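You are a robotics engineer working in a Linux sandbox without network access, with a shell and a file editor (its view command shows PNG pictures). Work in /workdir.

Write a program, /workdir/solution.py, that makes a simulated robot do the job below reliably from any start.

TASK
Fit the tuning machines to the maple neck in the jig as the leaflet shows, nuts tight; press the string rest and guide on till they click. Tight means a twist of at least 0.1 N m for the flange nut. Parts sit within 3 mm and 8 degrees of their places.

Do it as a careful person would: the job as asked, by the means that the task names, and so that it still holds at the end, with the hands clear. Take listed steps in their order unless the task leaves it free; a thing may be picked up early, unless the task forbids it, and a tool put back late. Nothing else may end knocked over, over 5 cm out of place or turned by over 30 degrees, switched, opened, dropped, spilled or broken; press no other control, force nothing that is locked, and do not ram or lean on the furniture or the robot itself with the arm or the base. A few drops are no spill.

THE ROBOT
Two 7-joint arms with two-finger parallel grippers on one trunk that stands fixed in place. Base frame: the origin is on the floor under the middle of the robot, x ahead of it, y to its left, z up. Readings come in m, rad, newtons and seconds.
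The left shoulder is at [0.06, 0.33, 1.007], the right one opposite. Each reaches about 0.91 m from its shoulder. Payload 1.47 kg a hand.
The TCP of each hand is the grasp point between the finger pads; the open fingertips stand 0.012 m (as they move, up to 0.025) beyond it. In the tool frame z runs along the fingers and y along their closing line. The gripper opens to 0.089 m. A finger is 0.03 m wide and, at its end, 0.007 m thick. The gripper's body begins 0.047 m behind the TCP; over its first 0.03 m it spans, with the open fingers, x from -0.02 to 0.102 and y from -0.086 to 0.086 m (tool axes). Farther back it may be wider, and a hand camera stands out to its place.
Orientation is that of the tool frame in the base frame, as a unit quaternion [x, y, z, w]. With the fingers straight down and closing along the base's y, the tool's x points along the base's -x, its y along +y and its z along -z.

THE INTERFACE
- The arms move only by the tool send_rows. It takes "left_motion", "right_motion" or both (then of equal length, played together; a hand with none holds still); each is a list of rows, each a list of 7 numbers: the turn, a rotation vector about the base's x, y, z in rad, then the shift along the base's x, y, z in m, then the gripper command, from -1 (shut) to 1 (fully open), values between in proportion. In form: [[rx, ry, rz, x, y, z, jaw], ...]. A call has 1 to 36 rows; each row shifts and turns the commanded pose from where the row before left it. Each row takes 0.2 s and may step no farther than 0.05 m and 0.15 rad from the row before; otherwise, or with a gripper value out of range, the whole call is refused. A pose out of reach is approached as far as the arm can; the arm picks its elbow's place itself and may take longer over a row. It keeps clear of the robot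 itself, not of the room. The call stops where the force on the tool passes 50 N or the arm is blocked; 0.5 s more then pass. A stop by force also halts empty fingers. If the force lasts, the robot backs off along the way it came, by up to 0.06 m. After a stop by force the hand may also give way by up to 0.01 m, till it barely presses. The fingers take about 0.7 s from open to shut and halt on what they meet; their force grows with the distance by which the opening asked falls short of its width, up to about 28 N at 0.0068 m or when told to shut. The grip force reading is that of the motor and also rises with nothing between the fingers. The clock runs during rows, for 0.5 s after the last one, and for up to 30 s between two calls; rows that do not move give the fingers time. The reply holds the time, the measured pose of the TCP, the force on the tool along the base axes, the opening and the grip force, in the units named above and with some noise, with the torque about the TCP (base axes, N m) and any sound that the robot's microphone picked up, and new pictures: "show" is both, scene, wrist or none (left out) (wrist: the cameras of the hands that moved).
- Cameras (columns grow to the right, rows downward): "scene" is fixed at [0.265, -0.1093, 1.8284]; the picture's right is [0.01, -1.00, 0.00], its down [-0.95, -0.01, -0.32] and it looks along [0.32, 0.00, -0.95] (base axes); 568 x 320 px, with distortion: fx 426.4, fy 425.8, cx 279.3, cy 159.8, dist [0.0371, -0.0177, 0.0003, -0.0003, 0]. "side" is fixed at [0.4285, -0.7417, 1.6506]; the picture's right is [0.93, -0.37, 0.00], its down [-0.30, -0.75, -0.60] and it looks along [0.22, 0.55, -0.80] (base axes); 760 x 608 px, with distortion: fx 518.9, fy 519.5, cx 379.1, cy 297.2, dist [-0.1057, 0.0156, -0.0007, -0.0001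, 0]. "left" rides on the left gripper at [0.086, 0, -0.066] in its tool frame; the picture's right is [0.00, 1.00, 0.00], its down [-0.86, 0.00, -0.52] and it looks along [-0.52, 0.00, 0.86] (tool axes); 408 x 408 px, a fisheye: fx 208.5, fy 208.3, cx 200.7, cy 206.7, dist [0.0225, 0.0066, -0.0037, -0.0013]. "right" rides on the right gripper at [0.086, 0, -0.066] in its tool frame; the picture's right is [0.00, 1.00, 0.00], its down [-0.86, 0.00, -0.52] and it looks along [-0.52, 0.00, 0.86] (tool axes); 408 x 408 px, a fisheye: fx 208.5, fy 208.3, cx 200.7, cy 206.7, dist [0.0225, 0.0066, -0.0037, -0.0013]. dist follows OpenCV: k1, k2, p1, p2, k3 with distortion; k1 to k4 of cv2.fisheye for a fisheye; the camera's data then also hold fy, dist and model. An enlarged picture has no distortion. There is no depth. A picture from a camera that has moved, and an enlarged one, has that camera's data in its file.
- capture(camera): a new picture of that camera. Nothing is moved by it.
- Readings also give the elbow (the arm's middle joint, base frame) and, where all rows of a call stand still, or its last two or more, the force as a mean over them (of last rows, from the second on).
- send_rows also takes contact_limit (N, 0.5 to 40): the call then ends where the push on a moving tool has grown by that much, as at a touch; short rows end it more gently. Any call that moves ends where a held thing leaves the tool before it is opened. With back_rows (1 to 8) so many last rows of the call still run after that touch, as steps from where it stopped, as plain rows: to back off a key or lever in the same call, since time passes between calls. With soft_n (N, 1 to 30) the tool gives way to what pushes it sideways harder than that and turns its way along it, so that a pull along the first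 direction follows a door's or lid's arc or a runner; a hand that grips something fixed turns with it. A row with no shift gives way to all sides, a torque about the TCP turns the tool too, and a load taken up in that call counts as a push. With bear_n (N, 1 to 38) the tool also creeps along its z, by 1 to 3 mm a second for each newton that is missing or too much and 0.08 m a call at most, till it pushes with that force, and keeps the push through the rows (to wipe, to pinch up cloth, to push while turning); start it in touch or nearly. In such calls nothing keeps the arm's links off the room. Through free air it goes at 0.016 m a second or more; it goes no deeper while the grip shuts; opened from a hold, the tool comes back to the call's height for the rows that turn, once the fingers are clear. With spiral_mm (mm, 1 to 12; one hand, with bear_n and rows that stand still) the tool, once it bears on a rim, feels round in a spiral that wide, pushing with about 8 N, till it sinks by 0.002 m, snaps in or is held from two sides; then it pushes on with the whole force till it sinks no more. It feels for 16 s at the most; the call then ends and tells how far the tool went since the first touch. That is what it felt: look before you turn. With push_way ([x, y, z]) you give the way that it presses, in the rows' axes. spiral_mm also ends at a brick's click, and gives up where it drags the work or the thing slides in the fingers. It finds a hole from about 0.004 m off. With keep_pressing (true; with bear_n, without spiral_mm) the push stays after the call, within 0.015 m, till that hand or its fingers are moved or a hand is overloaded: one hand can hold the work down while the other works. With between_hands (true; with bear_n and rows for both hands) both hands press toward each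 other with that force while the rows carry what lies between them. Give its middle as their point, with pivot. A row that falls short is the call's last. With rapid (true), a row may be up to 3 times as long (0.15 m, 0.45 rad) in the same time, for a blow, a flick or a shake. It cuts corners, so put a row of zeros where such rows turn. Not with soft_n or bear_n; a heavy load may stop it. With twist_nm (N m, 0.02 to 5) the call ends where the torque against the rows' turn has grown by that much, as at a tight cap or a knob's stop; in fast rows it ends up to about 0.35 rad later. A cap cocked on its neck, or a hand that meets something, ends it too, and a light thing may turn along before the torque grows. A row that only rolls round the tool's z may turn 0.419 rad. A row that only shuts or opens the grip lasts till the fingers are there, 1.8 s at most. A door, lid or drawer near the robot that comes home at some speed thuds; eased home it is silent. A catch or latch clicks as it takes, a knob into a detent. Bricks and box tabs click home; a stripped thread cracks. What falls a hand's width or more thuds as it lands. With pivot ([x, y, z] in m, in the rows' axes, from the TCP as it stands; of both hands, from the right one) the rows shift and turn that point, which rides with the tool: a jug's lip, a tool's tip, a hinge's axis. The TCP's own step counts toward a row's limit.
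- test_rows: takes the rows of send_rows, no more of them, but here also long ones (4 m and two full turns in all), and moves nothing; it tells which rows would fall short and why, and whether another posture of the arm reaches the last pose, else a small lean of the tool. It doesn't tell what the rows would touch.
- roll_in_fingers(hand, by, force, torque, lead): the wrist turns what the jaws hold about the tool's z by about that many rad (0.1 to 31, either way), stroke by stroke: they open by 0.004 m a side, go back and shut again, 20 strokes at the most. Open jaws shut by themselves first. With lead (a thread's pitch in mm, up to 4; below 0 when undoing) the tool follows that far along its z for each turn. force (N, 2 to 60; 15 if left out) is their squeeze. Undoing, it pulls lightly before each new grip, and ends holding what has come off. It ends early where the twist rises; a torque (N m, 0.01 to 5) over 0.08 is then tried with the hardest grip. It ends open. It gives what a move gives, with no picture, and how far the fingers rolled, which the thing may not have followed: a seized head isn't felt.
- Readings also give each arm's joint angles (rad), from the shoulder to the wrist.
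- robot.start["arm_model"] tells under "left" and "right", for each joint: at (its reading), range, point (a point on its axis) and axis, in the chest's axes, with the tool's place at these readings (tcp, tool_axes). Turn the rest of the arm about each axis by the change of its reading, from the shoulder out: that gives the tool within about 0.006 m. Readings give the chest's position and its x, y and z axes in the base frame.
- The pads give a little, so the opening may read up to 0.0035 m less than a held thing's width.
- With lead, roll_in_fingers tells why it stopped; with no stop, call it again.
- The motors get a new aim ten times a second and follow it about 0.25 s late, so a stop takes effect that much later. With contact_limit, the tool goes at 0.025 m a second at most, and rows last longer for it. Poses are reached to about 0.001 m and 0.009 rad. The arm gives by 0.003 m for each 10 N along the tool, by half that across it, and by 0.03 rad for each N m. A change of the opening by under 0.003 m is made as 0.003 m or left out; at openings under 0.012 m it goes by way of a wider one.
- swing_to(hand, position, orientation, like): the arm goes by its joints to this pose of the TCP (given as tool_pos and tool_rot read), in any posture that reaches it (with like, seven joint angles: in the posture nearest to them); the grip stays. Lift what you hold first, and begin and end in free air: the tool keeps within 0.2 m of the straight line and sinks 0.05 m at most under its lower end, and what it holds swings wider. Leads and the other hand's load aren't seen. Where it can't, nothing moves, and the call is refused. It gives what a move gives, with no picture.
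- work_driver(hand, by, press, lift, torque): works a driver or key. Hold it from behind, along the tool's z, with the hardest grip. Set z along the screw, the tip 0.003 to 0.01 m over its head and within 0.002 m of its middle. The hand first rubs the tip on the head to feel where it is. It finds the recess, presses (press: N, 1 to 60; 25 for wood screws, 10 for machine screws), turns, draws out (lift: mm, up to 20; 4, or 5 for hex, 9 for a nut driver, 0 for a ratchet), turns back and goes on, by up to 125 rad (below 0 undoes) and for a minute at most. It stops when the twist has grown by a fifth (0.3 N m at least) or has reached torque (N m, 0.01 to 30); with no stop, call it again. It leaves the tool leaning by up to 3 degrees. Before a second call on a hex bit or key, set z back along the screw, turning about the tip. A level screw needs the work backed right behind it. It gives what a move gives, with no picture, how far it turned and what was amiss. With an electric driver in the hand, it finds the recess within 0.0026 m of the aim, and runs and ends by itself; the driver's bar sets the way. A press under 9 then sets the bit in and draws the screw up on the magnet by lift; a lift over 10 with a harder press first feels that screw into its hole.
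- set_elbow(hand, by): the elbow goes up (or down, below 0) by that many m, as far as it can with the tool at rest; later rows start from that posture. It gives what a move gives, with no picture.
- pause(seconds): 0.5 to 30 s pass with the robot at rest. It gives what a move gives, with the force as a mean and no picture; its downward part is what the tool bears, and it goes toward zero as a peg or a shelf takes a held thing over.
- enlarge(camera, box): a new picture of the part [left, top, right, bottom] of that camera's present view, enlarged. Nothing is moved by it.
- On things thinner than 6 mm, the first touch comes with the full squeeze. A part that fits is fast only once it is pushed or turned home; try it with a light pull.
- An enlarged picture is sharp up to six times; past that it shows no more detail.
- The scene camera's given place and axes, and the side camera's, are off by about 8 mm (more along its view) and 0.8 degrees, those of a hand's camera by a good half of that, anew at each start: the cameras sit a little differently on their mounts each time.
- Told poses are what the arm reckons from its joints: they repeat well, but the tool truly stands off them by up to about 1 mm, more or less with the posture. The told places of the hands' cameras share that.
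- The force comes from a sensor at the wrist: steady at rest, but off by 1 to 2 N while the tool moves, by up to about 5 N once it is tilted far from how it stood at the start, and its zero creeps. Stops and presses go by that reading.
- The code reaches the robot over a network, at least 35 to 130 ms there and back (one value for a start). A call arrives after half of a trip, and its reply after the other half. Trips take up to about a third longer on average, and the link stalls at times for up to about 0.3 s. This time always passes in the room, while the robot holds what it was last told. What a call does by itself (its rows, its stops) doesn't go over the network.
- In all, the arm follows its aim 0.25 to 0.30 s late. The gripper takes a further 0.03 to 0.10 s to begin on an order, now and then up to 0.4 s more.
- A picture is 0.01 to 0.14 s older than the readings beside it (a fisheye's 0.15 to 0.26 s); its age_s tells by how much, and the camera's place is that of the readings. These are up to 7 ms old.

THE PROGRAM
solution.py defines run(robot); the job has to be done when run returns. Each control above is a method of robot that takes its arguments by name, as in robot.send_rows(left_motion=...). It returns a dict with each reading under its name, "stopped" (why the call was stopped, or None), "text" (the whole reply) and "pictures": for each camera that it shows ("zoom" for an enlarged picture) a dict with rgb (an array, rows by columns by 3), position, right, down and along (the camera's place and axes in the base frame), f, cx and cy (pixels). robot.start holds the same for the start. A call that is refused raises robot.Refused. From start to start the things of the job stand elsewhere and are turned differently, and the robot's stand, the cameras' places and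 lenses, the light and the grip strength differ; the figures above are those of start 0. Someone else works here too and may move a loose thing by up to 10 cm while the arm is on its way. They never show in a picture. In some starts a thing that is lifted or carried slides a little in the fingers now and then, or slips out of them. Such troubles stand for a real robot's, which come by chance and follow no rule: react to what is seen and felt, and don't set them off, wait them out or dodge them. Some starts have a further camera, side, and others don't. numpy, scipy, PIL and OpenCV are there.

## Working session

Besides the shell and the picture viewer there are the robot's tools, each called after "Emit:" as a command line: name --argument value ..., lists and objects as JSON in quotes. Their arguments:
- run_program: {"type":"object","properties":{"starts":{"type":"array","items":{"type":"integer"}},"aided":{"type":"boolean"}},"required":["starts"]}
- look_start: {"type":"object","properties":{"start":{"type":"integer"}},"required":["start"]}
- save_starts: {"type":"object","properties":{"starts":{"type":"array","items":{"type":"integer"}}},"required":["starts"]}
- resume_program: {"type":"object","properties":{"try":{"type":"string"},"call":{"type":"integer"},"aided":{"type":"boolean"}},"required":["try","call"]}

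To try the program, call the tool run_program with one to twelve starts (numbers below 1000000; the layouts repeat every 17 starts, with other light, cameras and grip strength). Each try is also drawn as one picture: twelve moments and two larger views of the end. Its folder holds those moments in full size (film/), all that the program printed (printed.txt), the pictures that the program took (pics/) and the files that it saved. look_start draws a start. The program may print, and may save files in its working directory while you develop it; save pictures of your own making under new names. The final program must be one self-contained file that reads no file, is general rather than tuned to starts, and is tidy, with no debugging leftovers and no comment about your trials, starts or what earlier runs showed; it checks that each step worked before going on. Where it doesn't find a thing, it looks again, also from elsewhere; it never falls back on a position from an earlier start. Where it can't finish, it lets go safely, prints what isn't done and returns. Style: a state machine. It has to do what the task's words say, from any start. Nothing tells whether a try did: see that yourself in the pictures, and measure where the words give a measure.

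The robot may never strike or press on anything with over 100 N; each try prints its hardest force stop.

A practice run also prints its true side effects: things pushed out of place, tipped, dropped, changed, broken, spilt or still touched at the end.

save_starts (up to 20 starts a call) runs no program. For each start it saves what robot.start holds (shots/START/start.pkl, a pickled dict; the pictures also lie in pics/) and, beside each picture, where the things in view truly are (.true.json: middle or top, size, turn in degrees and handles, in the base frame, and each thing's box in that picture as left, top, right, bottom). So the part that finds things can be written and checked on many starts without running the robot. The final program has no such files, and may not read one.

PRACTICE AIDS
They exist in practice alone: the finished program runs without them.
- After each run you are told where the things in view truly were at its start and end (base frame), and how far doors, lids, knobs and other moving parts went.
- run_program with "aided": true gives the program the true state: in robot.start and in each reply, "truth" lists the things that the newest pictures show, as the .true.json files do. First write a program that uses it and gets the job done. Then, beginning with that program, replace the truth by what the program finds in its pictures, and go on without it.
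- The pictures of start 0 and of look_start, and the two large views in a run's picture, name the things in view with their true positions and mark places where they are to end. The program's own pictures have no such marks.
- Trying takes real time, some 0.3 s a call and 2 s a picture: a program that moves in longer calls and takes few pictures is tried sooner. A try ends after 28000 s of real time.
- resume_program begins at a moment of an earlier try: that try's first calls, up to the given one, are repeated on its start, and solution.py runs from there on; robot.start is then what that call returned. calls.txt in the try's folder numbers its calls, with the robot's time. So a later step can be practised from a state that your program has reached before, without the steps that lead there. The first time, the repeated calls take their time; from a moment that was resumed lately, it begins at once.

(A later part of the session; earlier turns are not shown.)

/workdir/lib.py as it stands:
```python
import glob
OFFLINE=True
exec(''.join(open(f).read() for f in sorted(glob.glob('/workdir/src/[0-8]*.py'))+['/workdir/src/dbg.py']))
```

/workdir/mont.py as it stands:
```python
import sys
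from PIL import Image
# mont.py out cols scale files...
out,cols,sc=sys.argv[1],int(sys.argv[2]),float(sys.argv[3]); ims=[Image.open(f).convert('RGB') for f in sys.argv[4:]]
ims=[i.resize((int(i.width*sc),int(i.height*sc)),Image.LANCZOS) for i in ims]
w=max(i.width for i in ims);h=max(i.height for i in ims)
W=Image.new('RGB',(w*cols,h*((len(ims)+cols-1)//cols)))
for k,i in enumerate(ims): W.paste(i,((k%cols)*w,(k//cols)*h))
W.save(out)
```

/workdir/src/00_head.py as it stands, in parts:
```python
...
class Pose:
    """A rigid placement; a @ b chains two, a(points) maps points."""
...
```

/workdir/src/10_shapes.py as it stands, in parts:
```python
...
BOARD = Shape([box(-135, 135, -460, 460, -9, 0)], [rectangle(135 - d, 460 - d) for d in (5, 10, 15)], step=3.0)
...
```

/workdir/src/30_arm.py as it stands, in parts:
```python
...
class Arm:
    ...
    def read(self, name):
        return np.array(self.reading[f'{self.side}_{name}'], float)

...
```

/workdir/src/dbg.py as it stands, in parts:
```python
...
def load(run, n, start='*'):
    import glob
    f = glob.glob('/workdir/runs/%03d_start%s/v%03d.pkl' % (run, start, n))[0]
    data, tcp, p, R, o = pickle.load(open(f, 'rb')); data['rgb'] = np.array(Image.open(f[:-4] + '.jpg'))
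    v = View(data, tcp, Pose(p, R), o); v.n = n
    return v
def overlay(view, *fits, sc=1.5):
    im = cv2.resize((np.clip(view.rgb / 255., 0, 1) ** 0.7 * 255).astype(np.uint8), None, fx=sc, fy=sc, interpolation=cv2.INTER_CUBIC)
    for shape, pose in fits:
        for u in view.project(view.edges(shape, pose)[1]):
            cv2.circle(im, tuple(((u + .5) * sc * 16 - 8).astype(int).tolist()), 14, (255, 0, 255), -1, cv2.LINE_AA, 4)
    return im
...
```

Emit:
run_program --starts '[51,52,53,56,57,62]' --aided true

```text
start 51: the program ran to its end; ended at 257 s after 132 calls; force stops 3, the hardest at 58 N; side effects: none; picture: runs/033_start51/film.png
truly, at the start (base frame, m): tuning machine middle [0.752, 0.277, 0.781], turned -84.0 degrees; tuning machine middle [0.752, 0.205, 0.781], turned -98.0 degrees; tuning machine middle [0.752, 0.14, 0.781], turned -87.0 degrees; tuning machine middle [0.669, 0.271, 0.781], turned -165.0 degrees; tuning machine middle [0.682, 0.189, 0.781], turned -81.0 degrees; tuning machine middle [0.666, 0.128, 0.781], turned 145.0 degrees; maple neck middle [0.587, -0.273, 0.784], turned -90.0 degrees; flange nut middle [0.613, 0.29, 0.763], turned -90.0 degrees; flange nut middle [0.613, 0.244, 0.763], turned -73.0 degrees; flange nut middle [0.613, 0.198, 0.763], turned -56.0 degrees; flange nut middle [0.567, 0.27, 0.763], turned -39.0 degrees; flange nut middle [0.554, 0.227, 0.763], turned 79.0 degrees; flange nut middle [0.587, 0.153, 0.763], turned -38.0 degrees; bone string rest middle [0.531, 0.172, 0.762], turned 152.0 degrees; string guide middle [0.596, 0.111, 0.765], turned -173.0 degrees; neck kit board middle [0.665, -0.14, 0.76], turned -90.0 degrees
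truly, at the end (base frame, m): tuning machine middle [0.752, 0.277, 0.781], turned -84.0 degrees; tuning machine middle [0.76, -0.081, 0.796], turned -90.0 degrees; tuning machine middle [0.719, 0.089, 0.781], turned -74.0 degrees; tuning machine middle [0.669, 0.271, 0.781], turned -165.0 degrees; tuning machine middle [0.76, 0.188, 0.781], turned -75.0 degrees; tuning machine middle [0.667, 0.128, 0.781], turned 145.0 degrees; maple neck middle [0.587, -0.273, 0.784], turned -90.0 degrees; flange nut middle [0.613, 0.29, 0.763], turned -90.0 degrees; flange nut middle [0.613, 0.244, 0.763], turned -73.0 degrees; flange nut middle [0.613, 0.198, 0.763], turned -56.0 degrees; flange nut middle [0.567, 0.27, 0.763], turned -39.0 degrees; flange nut middle [0.554, 0.227, 0.763], turned 79.0 degrees; flange nut middle [0.587, 0.153, 0.763], turned -38.0 degrees; bone string rest middle [0.531, 0.172, 0.762], turned 152.0 degrees; string guide middle [0.596, 0.111, 0.765], turned -173.0 degrees; label cassette middle [0.87, 0.22, 0.774], turned -90.0 degrees
 135 c65 v23 TROUBLE the tuner does not sit in its nest
 164 c82 v30 TROUBLE the left arm was stopped on its way: stopped in row 3 (left hand): the force on the tool passed its limit at 56 N (the readings are from after the stop); the commanded pose is now the measured one
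 206 c105 v37 TROUBLE the left arm was stopped on its way: stopped in row 3 (left hand): the force on the tool passed its limit at 58 N (the readings are from after the stop); the commanded pose is now the measured one
 245 c127 v44 TROUBLE the left arm was stopped on its way: stopped in row 3 (left hand): the force on the tool passed its limit at 58 N (the readings are from after the stop); the commanded pose is now the measured one
Not done: fit_tuner: the left arm was stopped on its way: stopped in row 3 (left hand): the force on the tool passed its limit at 58 N (the readings are from after the stop); the commanded pose is now the measured one

start 52: the program ran to its end; ended at 363 s after 208 calls; force stops 0; side effects: none; picture: runs/033_start52/film.png
truly, at the start (base frame, m): tuning machine middle [0.412, 0.19, 0.781], turned -19.0 degrees; tuning machine middle [0.561, 0.222, 0.781], turned 150.0 degrees; tuning machine middle [0.563, 0.291, 0.781], turned -6.0 degrees; tuning machine middle [0.482, 0.254, 0.781], turned -94.0 degrees; tuning machine middle [0.479, 0.215, 0.781], turned 87.0 degrees; tuning machine middle [0.488, 0.092, 0.781], turned 27.0 degrees; maple neck middle [0.387, -0.273, 0.784], turned -90.0 degrees; flange nut middle [0.513, 0.328, 0.758], turned 52.0 degrees; flange nut middle [0.5, 0.157, 0.763], turned -139.0 degrees; flange nut middle [0.42, 0.14, 0.763], turned 13.0 degrees; flange nut middle [0.4, 0.283, 0.763], turned 82.0 degrees; flange nut middle [0.351, 0.245, 0.763], turned -124.0 degrees; flange nut middle [0.343, 0.181, 0.763], turned 176.0 degrees; bone string rest middle [0.333, 0.129, 0.762], turned 174.0 degrees; string guide middle [0.387, 0.132, 0.765], turned -90.0 degrees;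 neck kit board middle [0.465, -0.14, 0.76], turned -90.0 degrees
truly, at the end (base frame, m): tuning machine middle [0.558, -0.04, 0.796], turned -90.0 degrees; tuning machine middle [0.48, -0.04, 0.796], turned 91.0 degrees; tuning machine middle [0.558, 0.0, 0.796], turned -90.0 degrees; tuning machine middle [0.558, -0.08, 0.796], turned -90.0 degrees; tuning machine middle [0.48, -0.08, 0.796], turned 90.0 degrees; tuning machine middle [0.481, 0.0, 0.796], turned 90.0 degrees; maple neck middle [0.387, -0.273, 0.784], turned -90.0 degrees; flange nut middle [0.5, 0.157, 0.763], turned -139.0 degrees; flange nut middle [0.42, 0.14, 0.763], turned 13.0 degrees; flange nut middle [0.4, 0.283, 0.763], turned 82.0 degrees; flange nut middle [0.351, 0.245, 0.763], turned -124.0 degrees; flange nut middle [0.343, 0.181, 0.763], turned 176.0 degrees; bone string rest middle [0.333, 0.129, 0.762], turned 174.0 degrees; string guide middle [0.387, 0.132, 0.765], turned -90.0 degrees; neck kit board middle [0.465, -0.14, 0.76], turned -90.0 degrees; neck jig middle [0.52, -0.27, 0.776], turned -90.0 degrees
 358 c202 v64 TROUBLE the neck is not where it was
 360 c204 v65 TROUBLE the neck is not where it was
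 361 c206 v66 TROUBLE the neck is not where it was
 363 c208 v67 TROUBLE the neck is not where it was
Not done: lower_neck: the neck is not where it was

start 53: the program ran to its end; ended at 1693 s after 834 calls; force stops 0; side effects: none; picture: runs/033_start53/film.png
truly, at the start (base frame, m): tuning machine middle [0.552, 0.377, 0.781], turned -84.0 degrees; tuning machine middle [0.553, 0.326, 0.781], turned 3.0 degrees; tuning machine middle [0.552, 0.24, 0.781], turned -87.0 degrees; tuning machine middle [0.478, 0.361, 0.781], turned 22.0 degrees; tuning machine middle [0.491, 0.257, 0.781], turned 23.0 degrees; tuning machine middle [0.508, 0.185, 0.781], turned 108.0 degrees; maple neck middle [0.387, -0.173, 0.784], turned -90.0 degrees; flange nut middle [0.363, 0.414, 0.763], turned -3.0 degrees; flange nut middle [0.413, 0.344, 0.763], turned -73.0 degrees; flange nut middle [0.413, 0.298, 0.763], turned -56.0 degrees; flange nut middle [0.367, 0.37, 0.763], turned -39.0 degrees; flange nut middle [0.367, 0.324, 0.763], turned -22.0 degrees; flange nut middle [0.348, 0.265, 0.763], turned -25.0 degrees; bone string rest middle [0.417, 0.225, 0.762], turned 36.0 degrees; string guide middle [0.555, 0.19, 0.765], turned 4.0 degrees; neck kit board middle [0.465, -0.04, 0.76], turned -90.0 degrees
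truly, at the end (base frame, m): tuning machine middle [0.48, 0.061, 0.796], turned 90.0 degrees; tuning machine middle [0.558, 0.101, 0.796], turned -91.0 degrees; tuning machine middle [0.558, 0.02, 0.796], turned -92.0 degrees; tuning machine middle [0.48, 0.101, 0.796], turned 88.0 degrees; tuning machine middle [0.558, 0.06, 0.796], turned -92.0 degrees; tuning machine middle [0.48, 0.021, 0.796], turned 89.0 degrees; maple neck middle [0.519, -0.172, 0.799], turned -90.0 degrees; flange nut middle [0.495, 0.101, 0.804], turned -74.0 degrees; flange nut middle [0.495, 0.061, 0.804], turned -132.0 degrees; flange nut middle [0.543, 0.021, 0.804], turned -72.0 degrees; flange nut middle [0.543, 0.101, 0.804], turned -42.0 degrees; flange nut middle [0.495, 0.021, 0.804], turned -66.0 degrees; flange nut middle [0.543, 0.061, 0.804], turned -67.0 degrees; bone string rest middle [0.519, -0.037, 0.812], turned 90.0 degrees; string guide middle [0.519, -0.006, 0.806], turned -84.0 degrees; neck jig middle [0.519, -0.169, 0.776], turned -90.0 degrees
1411 c692 v120 TROUBLE the string rest is not where it seemed to be
1561 c770 v133 TROUBLE the guide does not go over its pin
1611 c794 v139 TROUBLE the guide does not go over its pin
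Done

start 56: the program ran to its end; ended at 255 s after 143 calls; force stops 3, the hardest at 70 N; side effects: none; picture: runs/033_start56/film.png
truly, at the start (base frame, m): tuning machine middle [0.602, 0.326, 0.781], turned -84.0 degrees; tuning machine middle [0.605, 0.273, 0.781], turned 175.0 degrees; tuning machine middle [0.602, 0.19, 0.781], turned -87.0 degrees; tuning machine middle [0.532, 0.304, 0.781], turned -94.0 degrees; tuning machine middle [0.528, 0.235, 0.781], turned 35.0 degrees; tuning machine middle [0.513, 0.142, 0.781], turned 45.0 degrees; maple neck middle [0.437, -0.223, 0.784], turned -90.0 degrees; flange nut middle [0.463, 0.34, 0.763], turned -90.0 degrees; flange nut middle [0.463, 0.294, 0.763], turned -73.0 degrees; flange nut middle [0.468, 0.215, 0.763], turned -177.0 degrees; flange nut middle [0.417, 0.32, 0.763], turned -39.0 degrees; flange nut middle [0.417, 0.274, 0.763], turned -22.0 degrees; flange nut middle [0.417, 0.228, 0.763], turned -5.0 degrees; bone string rest middle [0.396, 0.128, 0.762], turned -174.0 degrees; string guide middle [0.437, 0.182, 0.765], turned -90.0 degrees; neck kit board middle [0.515, -0.09, 0.76], turned -90.0 degrees
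truly, at the end (base frame, m): tuning machine middle [0.545, 0.325, 0.781], turned -46.0 degrees; tuning machine middle [0.605, 0.273, 0.781], turned 175.0 degrees; tuning machine middle [0.61, -0.031, 0.796], turned -90.0 degrees; tuning machine middle [0.609, 0.16, 0.781], turned -76.0 degrees; tuning machine middle [0.528, 0.235, 0.781], turned 35.0 degrees; tuning machine middle [0.513, 0.142, 0.781], turned 45.0 degrees; maple neck middle [0.437, -0.223, 0.784], turned -90.0 degrees; flange nut middle [0.463, 0.34, 0.763], turned -90.0 degrees; flange nut middle [0.463, 0.294, 0.763], turned -73.0 degrees; flange nut middle [0.468, 0.215, 0.763], turned -177.0 degrees; flange nut middle [0.417, 0.32, 0.763], turned -39.0 degrees; flange nut middle [0.417, 0.274, 0.763], turned -22.0 degrees; flange nut middle [0.417, 0.228, 0.763], turned -5.0 degrees; bone string rest middle [0.396, 0.128, 0.762], turned -174.0 degrees; string guide middle [0.437, 0.182, 0.765], turned -90.0 degrees; label cassette middle [0.72, 0.27, 0.774], turned -90.0 degrees
 136 c74 v23 TROUBLE the tuner does not sit in its nest
 167 c93 v30 TROUBLE the left arm was stopped on its way: stopped in row 2 (left hand): the force on the tool passed its limit at 70 N (the readings are from after the stop); the commanded pose is now the measured one
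 203 c115 v37 TROUBLE the left arm was stopped on its way: stopped in row 2 (left hand): the force on the tool passed its limit at 69 N (the readings are from after the stop); the commanded pose is now the measured one
 241 c137 v44 TROUBLE the left arm was stopped on its way: stopped in row 2 (left hand): the force on the tool passed its limit at 68 N (the readings are from after the stop); the commanded pose is now the measured one
Not done: fit_tuner: the left arm was stopped on its way: stopped in row 2 (left hand): the force on the tool passed its limit at 68 N (the readings are from after the stop); the commanded pose is now the measured one

start 57: the program ran to its end; ended at 396 s after 203 calls; force stops 3, the hardest at 64 N; side effects: none; picture: runs/033_start57/film.png
truly, at the start (base frame, m): tuning machine middle [0.735, 0.366, 0.781], turned -35.0 degrees; tuning machine middle [0.704, 0.304, 0.781], turned -48.0 degrees; tuning machine middle [0.732, 0.253, 0.781], turned -88.0 degrees; tuning machine middle [0.632, 0.354, 0.781], turned -94.0 degrees; tuning machine middle [0.622, 0.281, 0.781], turned 30.0 degrees; tuning machine middle [0.734, 0.182, 0.781], turned -80.0 degrees; maple neck middle [0.537, -0.173, 0.784], turned -90.0 degrees; flange nut middle [0.473, 0.282, 0.759], turned 43.0 degrees; flange nut middle [0.563, 0.344, 0.763], turned -73.0 degrees; flange nut middle [0.569, 0.26, 0.763], turned -30.0 degrees; flange nut middle [0.517, 0.37, 0.763], turned -39.0 degrees; flange nut middle [0.517, 0.324, 0.763], turned -22.0 degrees; flange nut middle [0.517, 0.242, 0.763], turned -35.0 degrees; bone string rest middle [0.54, 0.188, 0.765], turned -90.0 degrees; string guide middle [0.653, 0.219, 0.765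], turned 74.0 degrees; neck kit board middle [0.615, -0.04, 0.76], turned -90.0 degrees
truly, at the end (base frame, m): tuning machine middle [0.735, 0.366, 0.781], turned -35.0 degrees; tuning machine middle [0.709, 0.06, 0.796], turned -90.0 degrees; tuning machine middle [0.709, 0.019, 0.796], turned -90.0 degrees; tuning machine middle [0.708, 0.099, 0.796], turned -90.0 degrees; tuning machine middle [0.635, 0.019, 0.802], turned 90.0 degrees; tuning machine middle [0.713, 0.191, 0.781], turned 165.0 degrees; maple neck middle [0.537, -0.173, 0.784], turned -90.0 degrees; flange nut middle [0.473, 0.282, 0.759], turned 41.0 degrees; flange nut middle [0.563, 0.344, 0.763], turned -73.0 degrees; flange nut middle [0.569, 0.26, 0.763], turned -30.0 degrees; flange nut middle [0.517, 0.37, 0.763], turned -39.0 degrees; flange nut middle [0.517, 0.324, 0.763], turned -22.0 degrees; flange nut middle [0.517, 0.242, 0.763], turned -35.0 degrees; bone string rest middle [0.54, 0.188, 0.765], turned -90.0 degrees; string guide middle [0.653, 0.219, 0.765], turned 74.0 degrees; pencil middle [0.84, 0.199, 0.753], turned -90.0 degrees
   4 c3 v2 ELBOW [0.0311, 0.4259, 1.2868]
   6 c4 v2 ELBOW [0.0311, 0.4259, 1.2868]
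   9 c5 v2 ELBOW [0.0311, 0.4259, 1.2868]
 260 c133 v47 TROUBLE the tuner does not sit in its nest
 300 c154 v54 TROUBLE the left arm was stopped on its way: stopped in row 2 (left hand): the force on the tool passed its limit at 56 N (the readings are from after the stop); the commanded pose is now the measured one
 342 c176 v61 TROUBLE the left arm was stopped on its way: stopped in row 2 (left hand): the force on the tool passed its limit at 64 N (the readings are from after the stop); the commanded pose is now the measured one
 383 c198 v68 TROUBLE the left arm was stopped on its way: stopped in row 3 (left hand): the force on the tool passed its limit at 54 N (the readings are from after the stop); the commanded pose is now the measured one
Not done: fit_tuner: the left arm was stopped on its way: stopped in row 3 (left hand): the force on the tool passed its limit at 54 N (the readings are from after the stop); the commanded pose is now the measured one

start 62: the program ran to its end; ended at 1592 s after 794 calls; force stops 0; side effects: none; picture: runs/033_start62/film.png
truly, at the start (base frame, m): tuning machine middle [0.652, 0.326, 0.781], turned -84.0 degrees; tuning machine middle [0.665, 0.271, 0.781], turned -171.0 degrees; tuning machine middle [0.652, 0.19, 0.781], turned -87.0 degrees; tuning machine middle [0.596, 0.328, 0.781], turned 1.0 degrees; tuning machine middle [0.553, 0.299, 0.781], turned -12.0 degrees; tuning machine middle [0.582, 0.167, 0.781], turned -96.0 degrees; maple neck middle [0.487, -0.223, 0.784], turned -90.0 degrees; flange nut middle [0.71, 0.337, 0.754], turned 169.0 degrees; flange nut middle [0.599, 0.258, 0.763], turned 171.0 degrees; flange nut middle [0.513, 0.248, 0.763], turned -56.0 degrees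; flange nut middle [0.467, 0.32, 0.763], turned -39.0 degrees; flange nut middle [0.467, 0.274, 0.763], turned -22.0 degrees; flange nut middle [0.498, 0.212, 0.763], turned 175.0 degrees; bone string rest middle [0.453, 0.146, 0.762], turned 1.0 degrees; string guide middle [0.65, 0.128, 0.765], turned -120.0 degrees; neck kit board middle [0.565, -0.09, 0.76], turned -90.0 degrees
truly, at the end (base frame, m): tuning machine middle [0.58, 0.05, 0.796], turned 89.0 degrees; tuning machine middle [0.58, -0.03, 0.796], turned 88.0 degrees; tuning machine middle [0.658, -0.03, 0.796], turned -92.0 degrees; tuning machine middle [0.58, 0.01, 0.796], turned 88.0 degrees; tuning machine middle [0.658, 0.049, 0.796], turned -92.0 degrees; tuning machine middle [0.658, 0.009, 0.796], turned -92.0 degrees; maple neck middle [0.621, -0.223, 0.799], turned -90.0 degrees; flange nut middle [0.595, 0.05, 0.804], turned 111.0 degrees; flange nut middle [0.595, -0.03, 0.804], turned 105.0 degrees; flange nut middle [0.643, -0.03, 0.804], turned -76.0 degrees; flange nut middle [0.643, 0.05, 0.804], turned -70.0 degrees; flange nut middle [0.595, 0.01, 0.804], turned -74.0 degrees; flange nut middle [0.643, 0.01, 0.804], turned 168.0 degrees; bone string rest middle [0.62, -0.089, 0.812], turned 90.0 degrees; string guide middle [0.62, -0.057, 0.806], turned -135.0 degrees; neck jig middle [0.619, -0.22, 0.776], turned -90.0 degrees
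   4 c3 v2 ELBOW [0.005, 0.4252, 1.2839]
   6 c4 v2 ELBOW [0.005, 0.4252, 1.2839]
   8 c5 v2 ELBOW [0.005, 0.4252, 1.2839]
 481 c269 v88 TROUBLE the nut is not between the fingers
 617 c351 v111 TROUBLE something is in the way of the nut
 636 c363 v116 TROUBLE something is in the way of the nut
Done
```

```bash
cd /workdir; grep -h -E "seated|spiral|held|nests" runs/033_start51/log.txt | head -5; grep -h -E "seated|spiral|held|nests" runs/033_start56/log.txt | head -4;  echo; grep -h -E "seated|spiral|held|nests|take" runs/033_start57/log.txt | head -20; echo; grep -h -E "seated|neck" runs/033_start52/log.txt | head -9; python3 mont.py /tmp/m.jpg 4 0.6 runs/033_start51/o02[123].jpg runs/033_start56/o023.jpg runs/033_start57/o04[567].jpg runs/033_start52/v064.jpg
```

```text
 120 c57 v21 held tuner 0.55 <[-0.0, 0.0, 0.0] yaw 0.6 tilt 0.0> width 8.70
 120 c58 v22 nests 0.88 <[-0.1, 1.0, 0.0] yaw 0.1 tilt 0.0>
 131 c62 v22 spiral [0.4, 1.4, -0.5] [-0.4, 0.2, 0.5] stopped in row 3 (left hand): it sank and bears again, or is held from two sides; the commanded pose is now the measured one
 135 c65 v23 seated 0 0.36 <[-0.2, 0.3, 0.0] yaw 1.3 tilt 0.0>
 163 c80 v29 held tuner 0.44 <[-0.1, 0.1, 0.0] yaw 0.3 tilt 0.0> width 8.70
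 124 c68 v21 held tuner 0.47 <[0.1, 0.0, 0.0] yaw -0.7 tilt 0.0> width 8.70
 124 c69 v22 nests 0.58 <[-0.1, 0.6, 0.0] yaw 0.1 tilt 0.0>
 133 c71 v22 spiral [0.3, 2.3, -1.8] [-0.6, -0.2, 0.8] stopped in row 3 (left hand): it sank and bears again, or is held from two sides; the commanded pose is now the measured one
 136 c74 v23 seated 0 0.27 <[-0.6, 0.2, 0.0] yaw -0.1 tilt 0.0>

 114 c55 v20 take tuner width 8.70 winding -11.45 lean 8.00 miss [-0.2, -0.2, 0.1]
 120 c58 v21 held tuner 0.45 <[0.6, 0.2, 0.0] yaw 0.7 tilt 0.0> width 8.70
 120 c59 v22 nests 0.75 <[-1.4, 0.3, 0.0] yaw 0.1 tilt 0.0>
 129 c62 v22 spiral [-1.0, -1.2, 0.1] [0.8, 0.4, 1.5] stopped in row 3 (left hand): it sank and bears again, or is held from two sides; the commanded pose is now the measured one
 132 c65 v23 seated 0 0.59 <[0.2, -1.5, 0.0] yaw -0.1 tilt 0.0>
 156 c77 v28 take tuner width 8.70 winding 35.75 lean 0.00 miss [0.3, -0.3, -0.7]
 161 c80 v29 held tuner 0.47 <[0.6, 0.3, 0.0] yaw 1.6 tilt 0.0> width 8.70
 161 c81 v30 nests 0.66 <[-1.5, -0.2, 0.0] yaw 0.2 tilt 0.0>
 173 c85 v30 spiral [-1.5, -0.2, 0.2] [0.9, -0.2, 2.0] stopped in row 3 (left hand): it sank and bears again, or is held from two sides; the commanded pose is now the measured one
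 176 c88 v31 seated 2 0.54 <[0.1, -1.6, 0.0] yaw 0.3 tilt 0.0>
 198 c101 v36 take tuner width 8.70 winding -6.76 lean 0.00 miss [0.3, 0.1, 0.6]
 204 c104 v37 held tuner 0.45 <[0.4, 0.1, 0.0] yaw 0.5 tilt 0.0> width 8.70
 204 c105 v38 nests 0.71 <[-1.3, -0.9, 0.0] yaw 0.2 tilt 0.0>
 216 c108 v38 spiral [-2.0, -1.2, 0.4] [1.5, 0.1, 1.1] stopped in row 3 (left hand): it sank and bears again, or is held from two sides; the commanded pose is now the measured one
 219 c111 v39 seated 4 0.49 <[0.6, -1.2, 0.0] yaw -0.3 tilt 0.0>
 239 c123 v44 take tuner width 8.70 winding 27.40 lean 0.00 miss [0.1, 0.1, 0.5]
 245 c126 v45 held tuner 0.47 <[0.8, -0.2, 0.0] yaw -0.0 tilt 0.0> width 8.70
 245 c127 v46 nests 0.79 <[-1.2, 0.1, 0.0] yaw 0.1 tilt 0.0>
 256 c130 v46 spiral [-1.1, 2.0, 0.6] [1.1, -0.2, 1.3] stopped in row 3 (left hand): it sank and bears again, or is held from two sides; the commanded pose is now the measured one
 260 c133 v47 seated 1 0.36 <[0.4, 0.4, 0.0] yaw 1.1 tilt 0.0>

 139 c78 v23 seated 0 0.57 <[0.5, -0.7, 0.0] yaw -0.1 tilt 0.0>
 188 c104 v31 seated 2 0.48 <[-0.6, -0.8, 0.0] yaw -0.2 tilt 0.0>
 228 c128 v39 seated 1 0.39 <[0.5, 0.6, 0.0] yaw 0.6 tilt 0.0>
 268 c151 v47 seated 4 0.49 <[-0.8, -0.9, 0.0] yaw -0.1 tilt 0.0>
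 306 c173 v55 seated 3 0.51 <[0.2, 0.9, 0.0] yaw 0.9 tilt 0.0>
 355 c200 v63 seated 5 0.58 <[0.6, 0.1, 0.0] yaw 0.1 tilt 0.0>
 355 c200 v63 STATE lower_neck
 358 c202 v64 neck 0.50 <[0.3, -0.8, 0.0] yaw -0.1 tilt 0.0>
 358 c202 v64 TROUBLE the neck is not where it was
```

View /tmp/m.jpg

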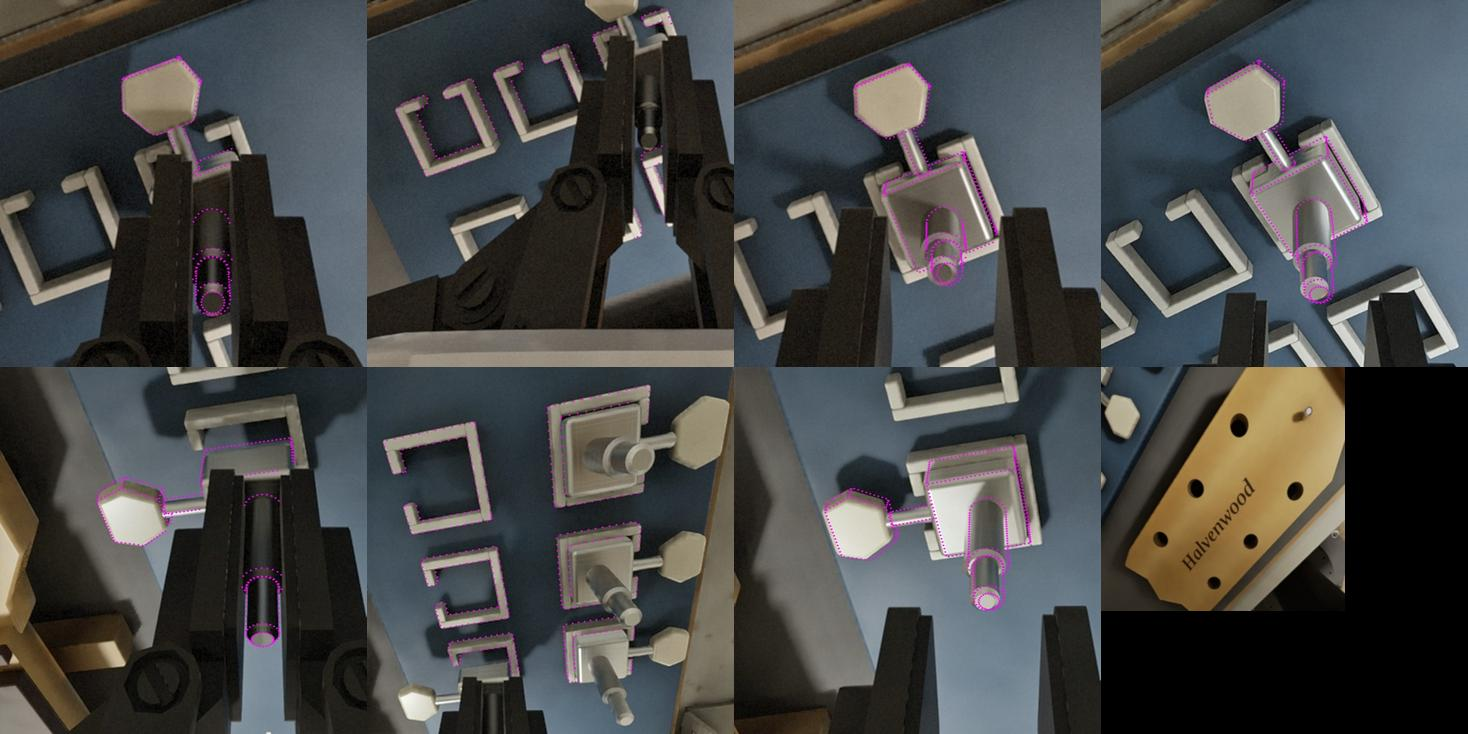

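```bash
cd /workdir && sed -n '/lower_neck/,$p' runs/033_start53/log.txt | grep -v -E "STATE|survey|seated|fetch" | cut -c1-190 | sed 's/ tilt 0.0//; s/, /,/g'
```

```text
 410 c216 v66 neck 0.68 <[0.7,-1.1,0.0] yaw -0.1>
 412 c218 v67 nests 0.72 <[0.7,-1.6,0.0] yaw -0.0>
 428 c225 v67 neck width 47.70 [0.2,0.1,-0.1] -0.02
 435 c229 v68 track 0.83 <[0.2,-2.4,72.4] yaw -0.1 tilt 0.6> [-0.5,-0.4,-0.2] [-0.1,-0.2,-5.1] -90.16
 437 c231 v69 track 0.83 <[0.2,-0.2,63.8] yaw -0.1 tilt 0.3> [-0.2,-0.2,-0.3] [0.0,-0.1,-4.8] -90.16
 439 c233 v70 track 0.84 <[0.1,-0.2,63.7] yaw -0.1 tilt 0.4> [-0.3,-0.3,-0.3] [-0.1,-0.4,-5.0] -90.16
 441 c235 v71 track 0.86 <[0.4,-0.1,56.1] yaw -0.1 tilt 0.5> [-0.4,-0.3,-0.3] [-0.2,-0.3,-4.9] -90.16
 443 c237 v72 track 0.86 <[0.5,-0.1,48.3] yaw -0.1 tilt 0.4> [-0.3,-0.3,-0.3] [-0.1,-0.7,-4.7] -90.16
 447 c239 v72 neck down True [0.3,0.1,11.7] vs pick 26.90 [0.0,-0.4,-4.7]
 450 c242 v73 neck on jig 0.19 <[1.0,-1.5,0.0] yaw 0.1>
 463 c251 v78 inspect nut  0.84 0.85 <[-52.5,338.3,0.0] yaw 4.1>
 473 c256 v78 take nut width 13.90 winding -20.85 lean 0.00 miss [-0.3,-0.1,0.4]
 479 c260 v79 held nut 0.81 <[-0.8,0.2,0.0] yaw 0.1> width 13.90
 479 c260 v79 post 0.22 <[0.1,-0.2,0.0] yaw 0.1>
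 484 c262 v79 nut down [0.1,-0.1,6.5] [-0.3,-0.2,0.1]
 497 c272 v84 inspect nut  0.84 0.83 <[-117.4,305.3,0.0] yaw 94.7>
 509 c278 v84 take nut width 13.90 winding 17.27 lean 0.00 miss [0.4,-0.0,-0.3]
 516 c282 v85 held nut 0.77 <[-0.0,0.6,0.0] yaw 0.6> width 13.90
 516 c282 v85 post 0.58 <[-0.3,-0.4,0.0] yaw 60.1>
 524 c286 v85 nut down [-0.0,0.1,6.8] [-0.3,0.1,0.5]
 538 c296 v90 inspect nut  0.83 0.87 <[-98.6,410.2,0.0] yaw 21.0>
 548 c301 v90 take nut width 13.90 winding -16.34 lean 8.00 miss [0.2,-0.2,0.2]
 555 c305 v91 held nut 0.69 <[-0.4,0.1,0.0] yaw 1.2> width 13.90
 555 c305 v91 post 0.64 <[-0.0,-0.3,0.0] yaw 30.1>
 559 c307 v91 nut down [0.2,0.3,6.9] [-0.5,-0.3,0.2]
 571 c316 v96 inspect nut  0.80 0.81 <[-98.7,364.3,0.0] yaw 98.0>
 581 c321 v96 take nut width 13.90 winding 9.04 lean 0.00 miss [0.5,-0.2,-0.2]
 587 c325 v97 held nut 0.84 <[-0.2,0.3,0.0] yaw 0.5> width 13.90
 587 c325 v97 post 0.63 <[0.4,-0.7,0.0] yaw 60.1>
 597 c330 v97 nut down [-0.1,0.6,6.6] [-0.3,-0.1,0.6]
 610 c340 v102 inspect nut  0.83 0.83 <[-52.7,384.1,0.0] yaw 47.2>
 620 c345 v102 take nut width 13.90 winding 14.87 lean 0.00 miss [0.2,0.1,-0.7]
 626 c349 v103 held nut 0.81 <[-0.3,-0.0,0.0] yaw 0.3> width 13.90
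 626 c349 v103 post 0.61 <[0.5,-0.5,0.0] yaw 0.1>
 634 c353 v103 nut down [-0.3,0.0,6.5] [-0.1,0.2,0.3]
 646 c362 v108 inspect nut  0.76 0.77 <[-102.8,454.3,0.0] yaw 57.4>
 656 c367 v108 take nut width 13.90 winding 11.79 lean 0.00 miss [0.2,0.2,0.1]
 663 c371 v109 held nut 0.82 <[-0.2,-0.0,0.0] yaw 0.3> width 13.90
 663 c371 v109 post 0.65 <[0.8,-0.5,0.0] yaw 0.1>
 667 c373 v109 nut down [-0.4,0.2,6.5] [-0.3,-0.1,0.4]
 674 c378 v110 nut on post 0 left 0 0.72 <[0.1,-0.1,6.0] yaw 0.2>
 786 c427 v110 finish 2176.41 width 13.90 14.30 [4.1,8.0,5.0,8.0,13.0,14.1,15.0,15.0,18.2]
 797 c432 v111 nut on post 2 left 0 0.72 <[-0.4,-0.3,6.0] yaw 60.1>
 910 c476 v111 finish 2170.46 width 13.90 13.90 [8.0,8.0,9.9,10.0,14.0,19.0]
 919 c481 v112 nut on post 4 left 0 0.68 <[-0.2,0.1,6.0] yaw 28.3>
1023 c525 v112 finish 2172.98 width 13.90 14.30 [6.0,10.0,8.0,11.0,12.0,13.0,18.0]
1034 c531 v113 nut on post 1 left 0 0.73 <[-0.5,0.4,6.0] yaw -0.1>
1146 c576 v113 finish 2168.29 width 13.90 13.90 [10.0,8.0,3.0,11.0,11.0,18.0]
1155 c581 v114 nut on post 3 left 0 0.74 <[-0.7,0.2,6.0] yaw 59.5>
1266 c626 v114 finish 2175.34 width 13.90 14.30 [3.0,12.0,6.0,15.0,8.0,16.0,13.0,18.0]
1277 c633 v115 nut on post 5 left 0 0.74 <[-0.8,0.2,6.0] yaw -0.2>
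1392 c681 v115 finish 2177.66 width 13.90 14.30 [6.0,8.0,9.0,9.9,13.9,15.9,14.0,12.0,16.9]
1411 c692 v120 inspect string rest  0.91 0.09 <[-48.2,265.2,0.0] yaw 126.8>
1411 c692 v120 TROUBLE the string rest is not where it seemed to be
1424 c700 v125 inspect string rest flat 0.90 0.70 <[13.7,231.1,0.0] yaw 131.8>
1438 c707 v125 take string rest width 41.80 winding 59.07 lean 0.00 miss [0.5,-0.0,0.5]
1447 c711 v125 put down string rest <[20.0,245.0,0.0] yaw 90.2> [-0.4,0.7,0.0]
1452 c715 v126 inspect string rest flat 1.00 0.67 <[19.8,245.2,0.0] yaw 89.8>
1463 c720 v126 take string rest width 41.80 winding 16.12 lean 0.00 miss [-0.1,-0.1,-0.2]
1485 c731 v126 handover 5.90 [0.4,0.5,0.5]
1497 c738 v127 held string rest 0.58 <[-0.5,-0.3,0.0] yaw -0.5> width 5.90
1497 c738 v127 slot 0.90 <[-0.4,1.8,0.0] yaw 0.0>
1501 c740 v127 fretboard 5.65
1506 c743 v127 peck 0.20 [-0.0,0.3,5.5] [0.6,-0.1,0.6]
1514 c747 v127 peck 4.40 [-0.5,1.1,1.3] [0.1,-0.2,0.6]
1515 c748 v127 press 8 [-0.1,1.4,1.1] [-2.0,-0.5,7.7]
1517 c749 v127 heard snap
1517 c749 v127 press 14 [-1.0,1.5,0.2] [-2.6,-1.2,12.7]
1534 c759 v132 inspect string guide  0.69 0.88 <[88.2,229.5,0.0] yaw 0.0>
1550 c764 v132 take string guide width 12.40 winding 15.84 lean 0.00 miss [-0.0,0.4,0.7]
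1556 c767 v133 held string guide 0.85 <[0.7,-0.1,0.0] yaw 0.0> width 12.40
1556 c767 v133 pin 0.81 <[-0.1,1.5,0.0] yaw -89.9>
1561 c770 v133 guide down [0.4,-0.2,6.5] [0.1,-0.3,0.5]
1561 c770 v133 TROUBLE the guide does not go over its pin
1571 c774 v133 put down string guide <[60.0,225.0,0.0] yaw 0.2> [0.8,-0.1,-0.2]
1584 c783 v138 inspect string guide  0.78 0.91 <[61.4,225.0,0.0] yaw 0.0>
1601 c788 v138 take string guide width 12.10 winding 17.21 lean 0.00 miss [-0.2,0.3,-0.5]
1607 c792 v139 held string guide 0.87 <[-0.7,-0.1,0.0] yaw 0.0> width 12.10
1607 c792 v139 pin 0.85 <[0.0,1.5,0.0] yaw -89.9>
1611 c794 v139 guide down [0.1,-0.2,6.7] [0.3,-0.1,0.6]
1611 c794 v139 TROUBLE the guide does not go over its pin
1621 c798 v139 put down string guide <[60.0,225.0,0.0] yaw 0.2> [0.2,-0.3,-0.3]
1635 c807 v144 inspect string guide  0.71 0.85 <[60.5,224.7,0.0] yaw 0.0>
1653 c813 v144 take string guide width 12.10 winding 17.28 lean 0.00 miss [0.2,-0.5,-0.2]
1660 c817 v145 held string guide 0.90 <[-0.4,-0.1,0.0] yaw 0.0> width 12.10
1660 c817 v145 pin 0.85 <[-0.1,1.6,0.0] yaw -89.9>
1669 c822 v145 guide down [0.0,-0.5,1.9] [0.3,0.0,0.7]
1683 c829 v145 touch [0.2,-0.2,2.1]
1685 c830 v145 press 10 [0.6,-0.5,1.8] [-0.2,0.1,8.8]
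1687 c831 v145 heard snap
1687 c831 v145 press 18 [0.3,-0.3,0.7] [-0.1,0.1,15.3]
```

```bash
cd /workdir && sed -n '/lower_neck/,$p' runs/033_start62/log.txt | grep -v -E "STATE|survey|seated|fetch|held nut|nut down|nut on post|finish|track" | cut -c1-150 | sed 's/ tilt 0.0//; s/, /,/g'; grep -h -E "inspect tuner" runs/033_start*/log.txt | awk '{printf "%s/%s ", $6,$7}'; echo; grep -h -E "held tuner" runs/033_start*/log.txt | awk '{printf "%s ", $6}'; echo;  grep -h -E "calibrated" runs/033_start*/log.txt | cut -c1-170
```

```text
 345 c185 v64 neck 0.71 <[0.9,0.4,0.0] yaw 0.1>
 347 c187 v65 nests 0.69 <[0.1,0.2,0.0] yaw 0.1>
 361 c193 v65 neck width 47.60 [-0.2,0.1,0.7] -0.18
 381 c207 v70 neck down True [0.3,0.1,2.4] vs pick 15.90 [1.1,0.1,-1.6]
 385 c210 v71 neck on jig 0.56 <[0.3,-0.3,0.0] yaw 0.6>
 398 c219 v76 inspect nut  0.86 0.84 <[-51.8,337.9,0.0] yaw 4.1>
 408 c224 v76 take nut width 14.00 winding -15.54 lean 0.00 miss [0.4,0.4,1.2]
 414 c228 v77 post 0.58 <[-0.5,0.6,0.0] yaw -0.0>
 435 c241 v82 inspect nut  0.86 0.84 <[-66.6,302.0,0.0] yaw 54.9>
 445 c246 v82 take nut width 14.00 winding -19.89 lean 0.00 miss [0.5,-0.2,-0.8]
 451 c250 v83 post 0.59 <[-0.4,0.4,0.0] yaw 60.0>
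 468 c262 v88 inspect nut  0.82 0.84 <[-97.5,409.8,0.0] yaw 21.2>
 480 c268 v88 take nut width 0.00 winding -7.25 lean 0.00 miss [0.4,0.4,0.1]
 481 c269 v88 TROUBLE the nut is not between the fingers
 492 c277 v93 inspect nut  0.84 0.84 <[-51.1,376.4,0.0] yaw 17.7>
 508 c285 v93 take nut width 14.00 winding -6.74 lean 0.00 miss [0.6,-0.1,-0.4]
 514 c289 v94 post 0.60 <[-0.4,0.1,0.0] yaw -0.0>
 533 c302 v99 inspect nut  0.80 0.85 <[34.5,347.8,0.0] yaw 51.5>
 544 c307 v99 take nut width 14.00 winding 29.20 lean 0.00 miss [0.2,-0.1,0.5]
 549 c310 v100 post 0.62 <[0.2,-0.1,0.0] yaw -0.0>
 570 c324 v105 inspect nut  0.78 0.82 <[-97.7,363.8,0.0] yaw 98.1>
 580 c329 v105 take nut width 14.00 winding 16.12 lean 0.00 miss [0.5,0.1,-0.4]
 586 c333 v106 post 0.64 <[0.2,-0.1,0.0] yaw 60.0>
 610 c348 v111 inspect nut  0.67 0.79 <[145.3,426.4,-9.0] yaw 49.2>
 617 c351 v111 TROUBLE something is in the way of the nut
 629 c360 v116 inspect nut  0.68 0.79 <[145.5,426.5,-9.0] yaw 49.2>
 636 c363 v116 TROUBLE something is in the way of the nut
 648 c372 v121 inspect nut  0.69 0.79 <[145.1,426.6,-9.0] yaw -11.0>
 664 c381 v121 take nut width 15.60 winding -0.50 lean 0.00 miss [3.9,-0.4,1.0]
 672 c384 v121 put down nut <[100.0,425.0,0.0] yaw -15.1> [0.1,0.1,-0.2]
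 678 c388 v122 inspect nut  1.00 0.81 <[101.1,425.3,0.0] yaw -16.8>
 688 c393 v122 take nut width 14.00 winding 12.78 lean 0.00 miss [0.1,-0.2,-0.5]
 693 c396 v123 post 0.60 <[0.1,0.3,0.0] yaw -60.0>
1459 c726 v134 inspect string rest flat 0.89 0.69 <[-112.3,236.3,0.0] yaw 93.4>
1470 c731 v134 take string rest width 42.00 winding 28.59 lean 0.00 miss [-0.3,0.1,0.1]
1492 c742 v134 handover 6.00 [0.4,0.0,-0.0]
1504 c749 v135 held string rest 0.65 <[-0.5,0.1,0.0] yaw 0.2> width 6.00
1504 c749 v135 slot 0.72 <[0.1,-0.2,0.0] yaw 0.0>
1508 c751 v135 fretboard 5.89
1515 c755 v135 peck 4.10 [-0.3,-0.5,1.8] [0.1,0.9,1.6]
1517 c756 v135 press 8 [-0.4,-0.3,1.7] [-0.4,0.2,6.9]
1518 c757 v135 heard snap
1518 c757 v135 press 14 [-0.6,-0.4,0.5] [-1.5,0.2,12.4]
1534 c766 v140 inspect string guide  0.79 0.82 <[84.6,217.7,0.0] yaw 0.0>
1549 c771 v140 take string guide width 12.30 winding -55.98 lean 0.00 miss [-0.2,0.1,-0.3]
1554 c774 v141 held string guide 0.86 <[-0.0,0.4,0.0] yaw 0.0> width 12.30
1554 c774 v141 pin 0.91 <[-0.1,1.4,0.0] yaw -15.0>
1563 c779 v141 guide down [-0.0,-0.3,2.1] [-0.4,-0.7,1.2]
1580 c788 v141 touch [0.6,-0.5,1.9]
1582 c789 v141 press 10 [0.7,-0.6,1.6] [-1.7,0.3,9.1]
1584 c790 v141 press 18 [0.3,-0.5,1.5] [-2.4,0.7,17.1]
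1586 c791 v141 heard snap
1586 c791 v141 press 26 [-0.1,-0.5,0.4] [-1.1,-0.5,24.1]
0.76/0.60 0.74/0.57 0.77/0.56 0.72/0.54 0.73/0.63 0.73/0.54 0.73/0.57 0.66/0.52 0.65/0.53 0.59/0.51 0.77/0.55 0.77/0.51 0.74/0.49 0.72/0.52 0.73/0.58 0.73/0.45 0.74/0.53 0.73/0.57 0.76/0.52 0.72/0.58 0.74/0.57 0.74/0.53 0.74/0.57 0.75/0.49 0.69/0.52 0.66/0.52 0.69/0.53 0.76/0.54 0.74/0.61 0.74/0.55 0.75/0.50 0.74/0.49 0.71/0.57 
0.55 0.44 0.47 0.48 0.48 0.51 0.50 0.49 0.50 0.47 0.50 0.52 0.52 0.48 0.48 0.53 0.50 0.47 0.48 0.48 0.51 0.45 0.47 0.45 0.47 0.56 0.63 0.52 0.52 0.50 0.49 0.48 0.49 0.51 
  51 c25 v9 calibrated left [6.7, -0.9, -3.6] miss 0.08 n 6 <[586.9, -40.1, 784.9] yaw -0.2 tilt 0.0> error 3.63
  90 c42 v15 calibrated right [1.9, 3.3, -0.1] miss 0.14 n 6 <[587.0, -40.2, 784.8] yaw -0.2 tilt 0.0> error -0.02
  53 c30 v9 calibrated left [-2.4, -1.9, 2.9] miss 0.20 n 6 <[386.8, -40.3, 785.3] yaw -0.1 tilt 0.0> error -2.96
  95 c54 v15 calibrated right [3.8, -0.2, -10.3] miss 0.08 n 6 <[386.7, -40.0, 784.8] yaw -0.0 tilt 0.0> error 10.31
  57 c32 v9 calibrated left [-1.0, 1.3, -0.3] miss 0.10 n 6 <[386.7, 59.1, 785.1] yaw -0.2 tilt 0.0> error 0.24
 101 c53 v15 calibrated right [-0.6, -0.7, 4.9] miss 0.18 n 6 <[386.1, 60.1, 784.4] yaw -0.1 tilt 0.0> error -4.99
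  56 c32 v9 calibrated left [1.0, -4.5, -6.2] miss 0.12 n 6 <[437.1, 11.2, 783.9] yaw 0.2 tilt 0.0> error 6.21
  98 c53 v15 calibrated right [-0.9, -1.1, -1.0] miss 0.13 n 6 <[437.3, 10.1, 785.0] yaw -0.0 tilt 0.0> error 0.83
  53 c26 v9 calibrated left [3.1, 0.4, 2.2] miss 0.17 n 6 <[536.8, 58.8, 785.5] yaw 0.0 tilt 0.0> error -1.94
  92 c43 v15 calibrated right [4.6, -1.3, -10.7] miss 0.13 n 6 <[537.7, 58.9, 785.2] yaw -0.1 tilt 0.0> error 10.64
  51 c27 v9 calibrated left [-3.9, -0.2, 4.9] miss 0.10 n 6 <[487.4, 10.0, 785.5] yaw 0.1 tilt 0.0> error -4.86
  93 c46 v15 calibrated right [0.4, 4.8, 8.7] miss 0.09 n 6 <[487.0, 9.7, 784.8] yaw 0.0 tilt 0.0> error -8.71
```

```bash
cd /workdir && python3 - <<'E'
exec(open('lib.py').read())
V=[load(33,n,62) for n in range(112,116)]
b=Pose([0.565,-0.09,0.759])
ims=[]
for z in (-9,):
  v=V[3]
  im=overlay(v,(BOARD,b),sc=1.6); ims.append(im)
ims.append(overlay(load(33,116,62),sc=1.6))
Image.fromarray(np.hstack(ims)).save('/tmp/m.jpg',quality=90)
v=V[3]; print(v.camera.p-b.p)
E
grep -h -o "('[a-z ]*', \[[^]]*\], [-0-9.]*, [0-9]*)" runs/033_start62/truth.txt | grep -v -E "tuning|flange|maple|neck|bone|string" | sort | uniq -c | sort -rn | head
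```

```text
[0.0415 0.3279 0.2974]
     12 ('label ', [0.77, 0.27, 0.774], -90.0, 0)
      1 ('pencil', [0.79, 0.125, 0.753], -90.0, 90)
      1 ('label ', [0.772, 0.269, 0.774], -91.0, 0)
      1 ('label ', [0.771, 0.269, 0.774], -90.0, 0)
```

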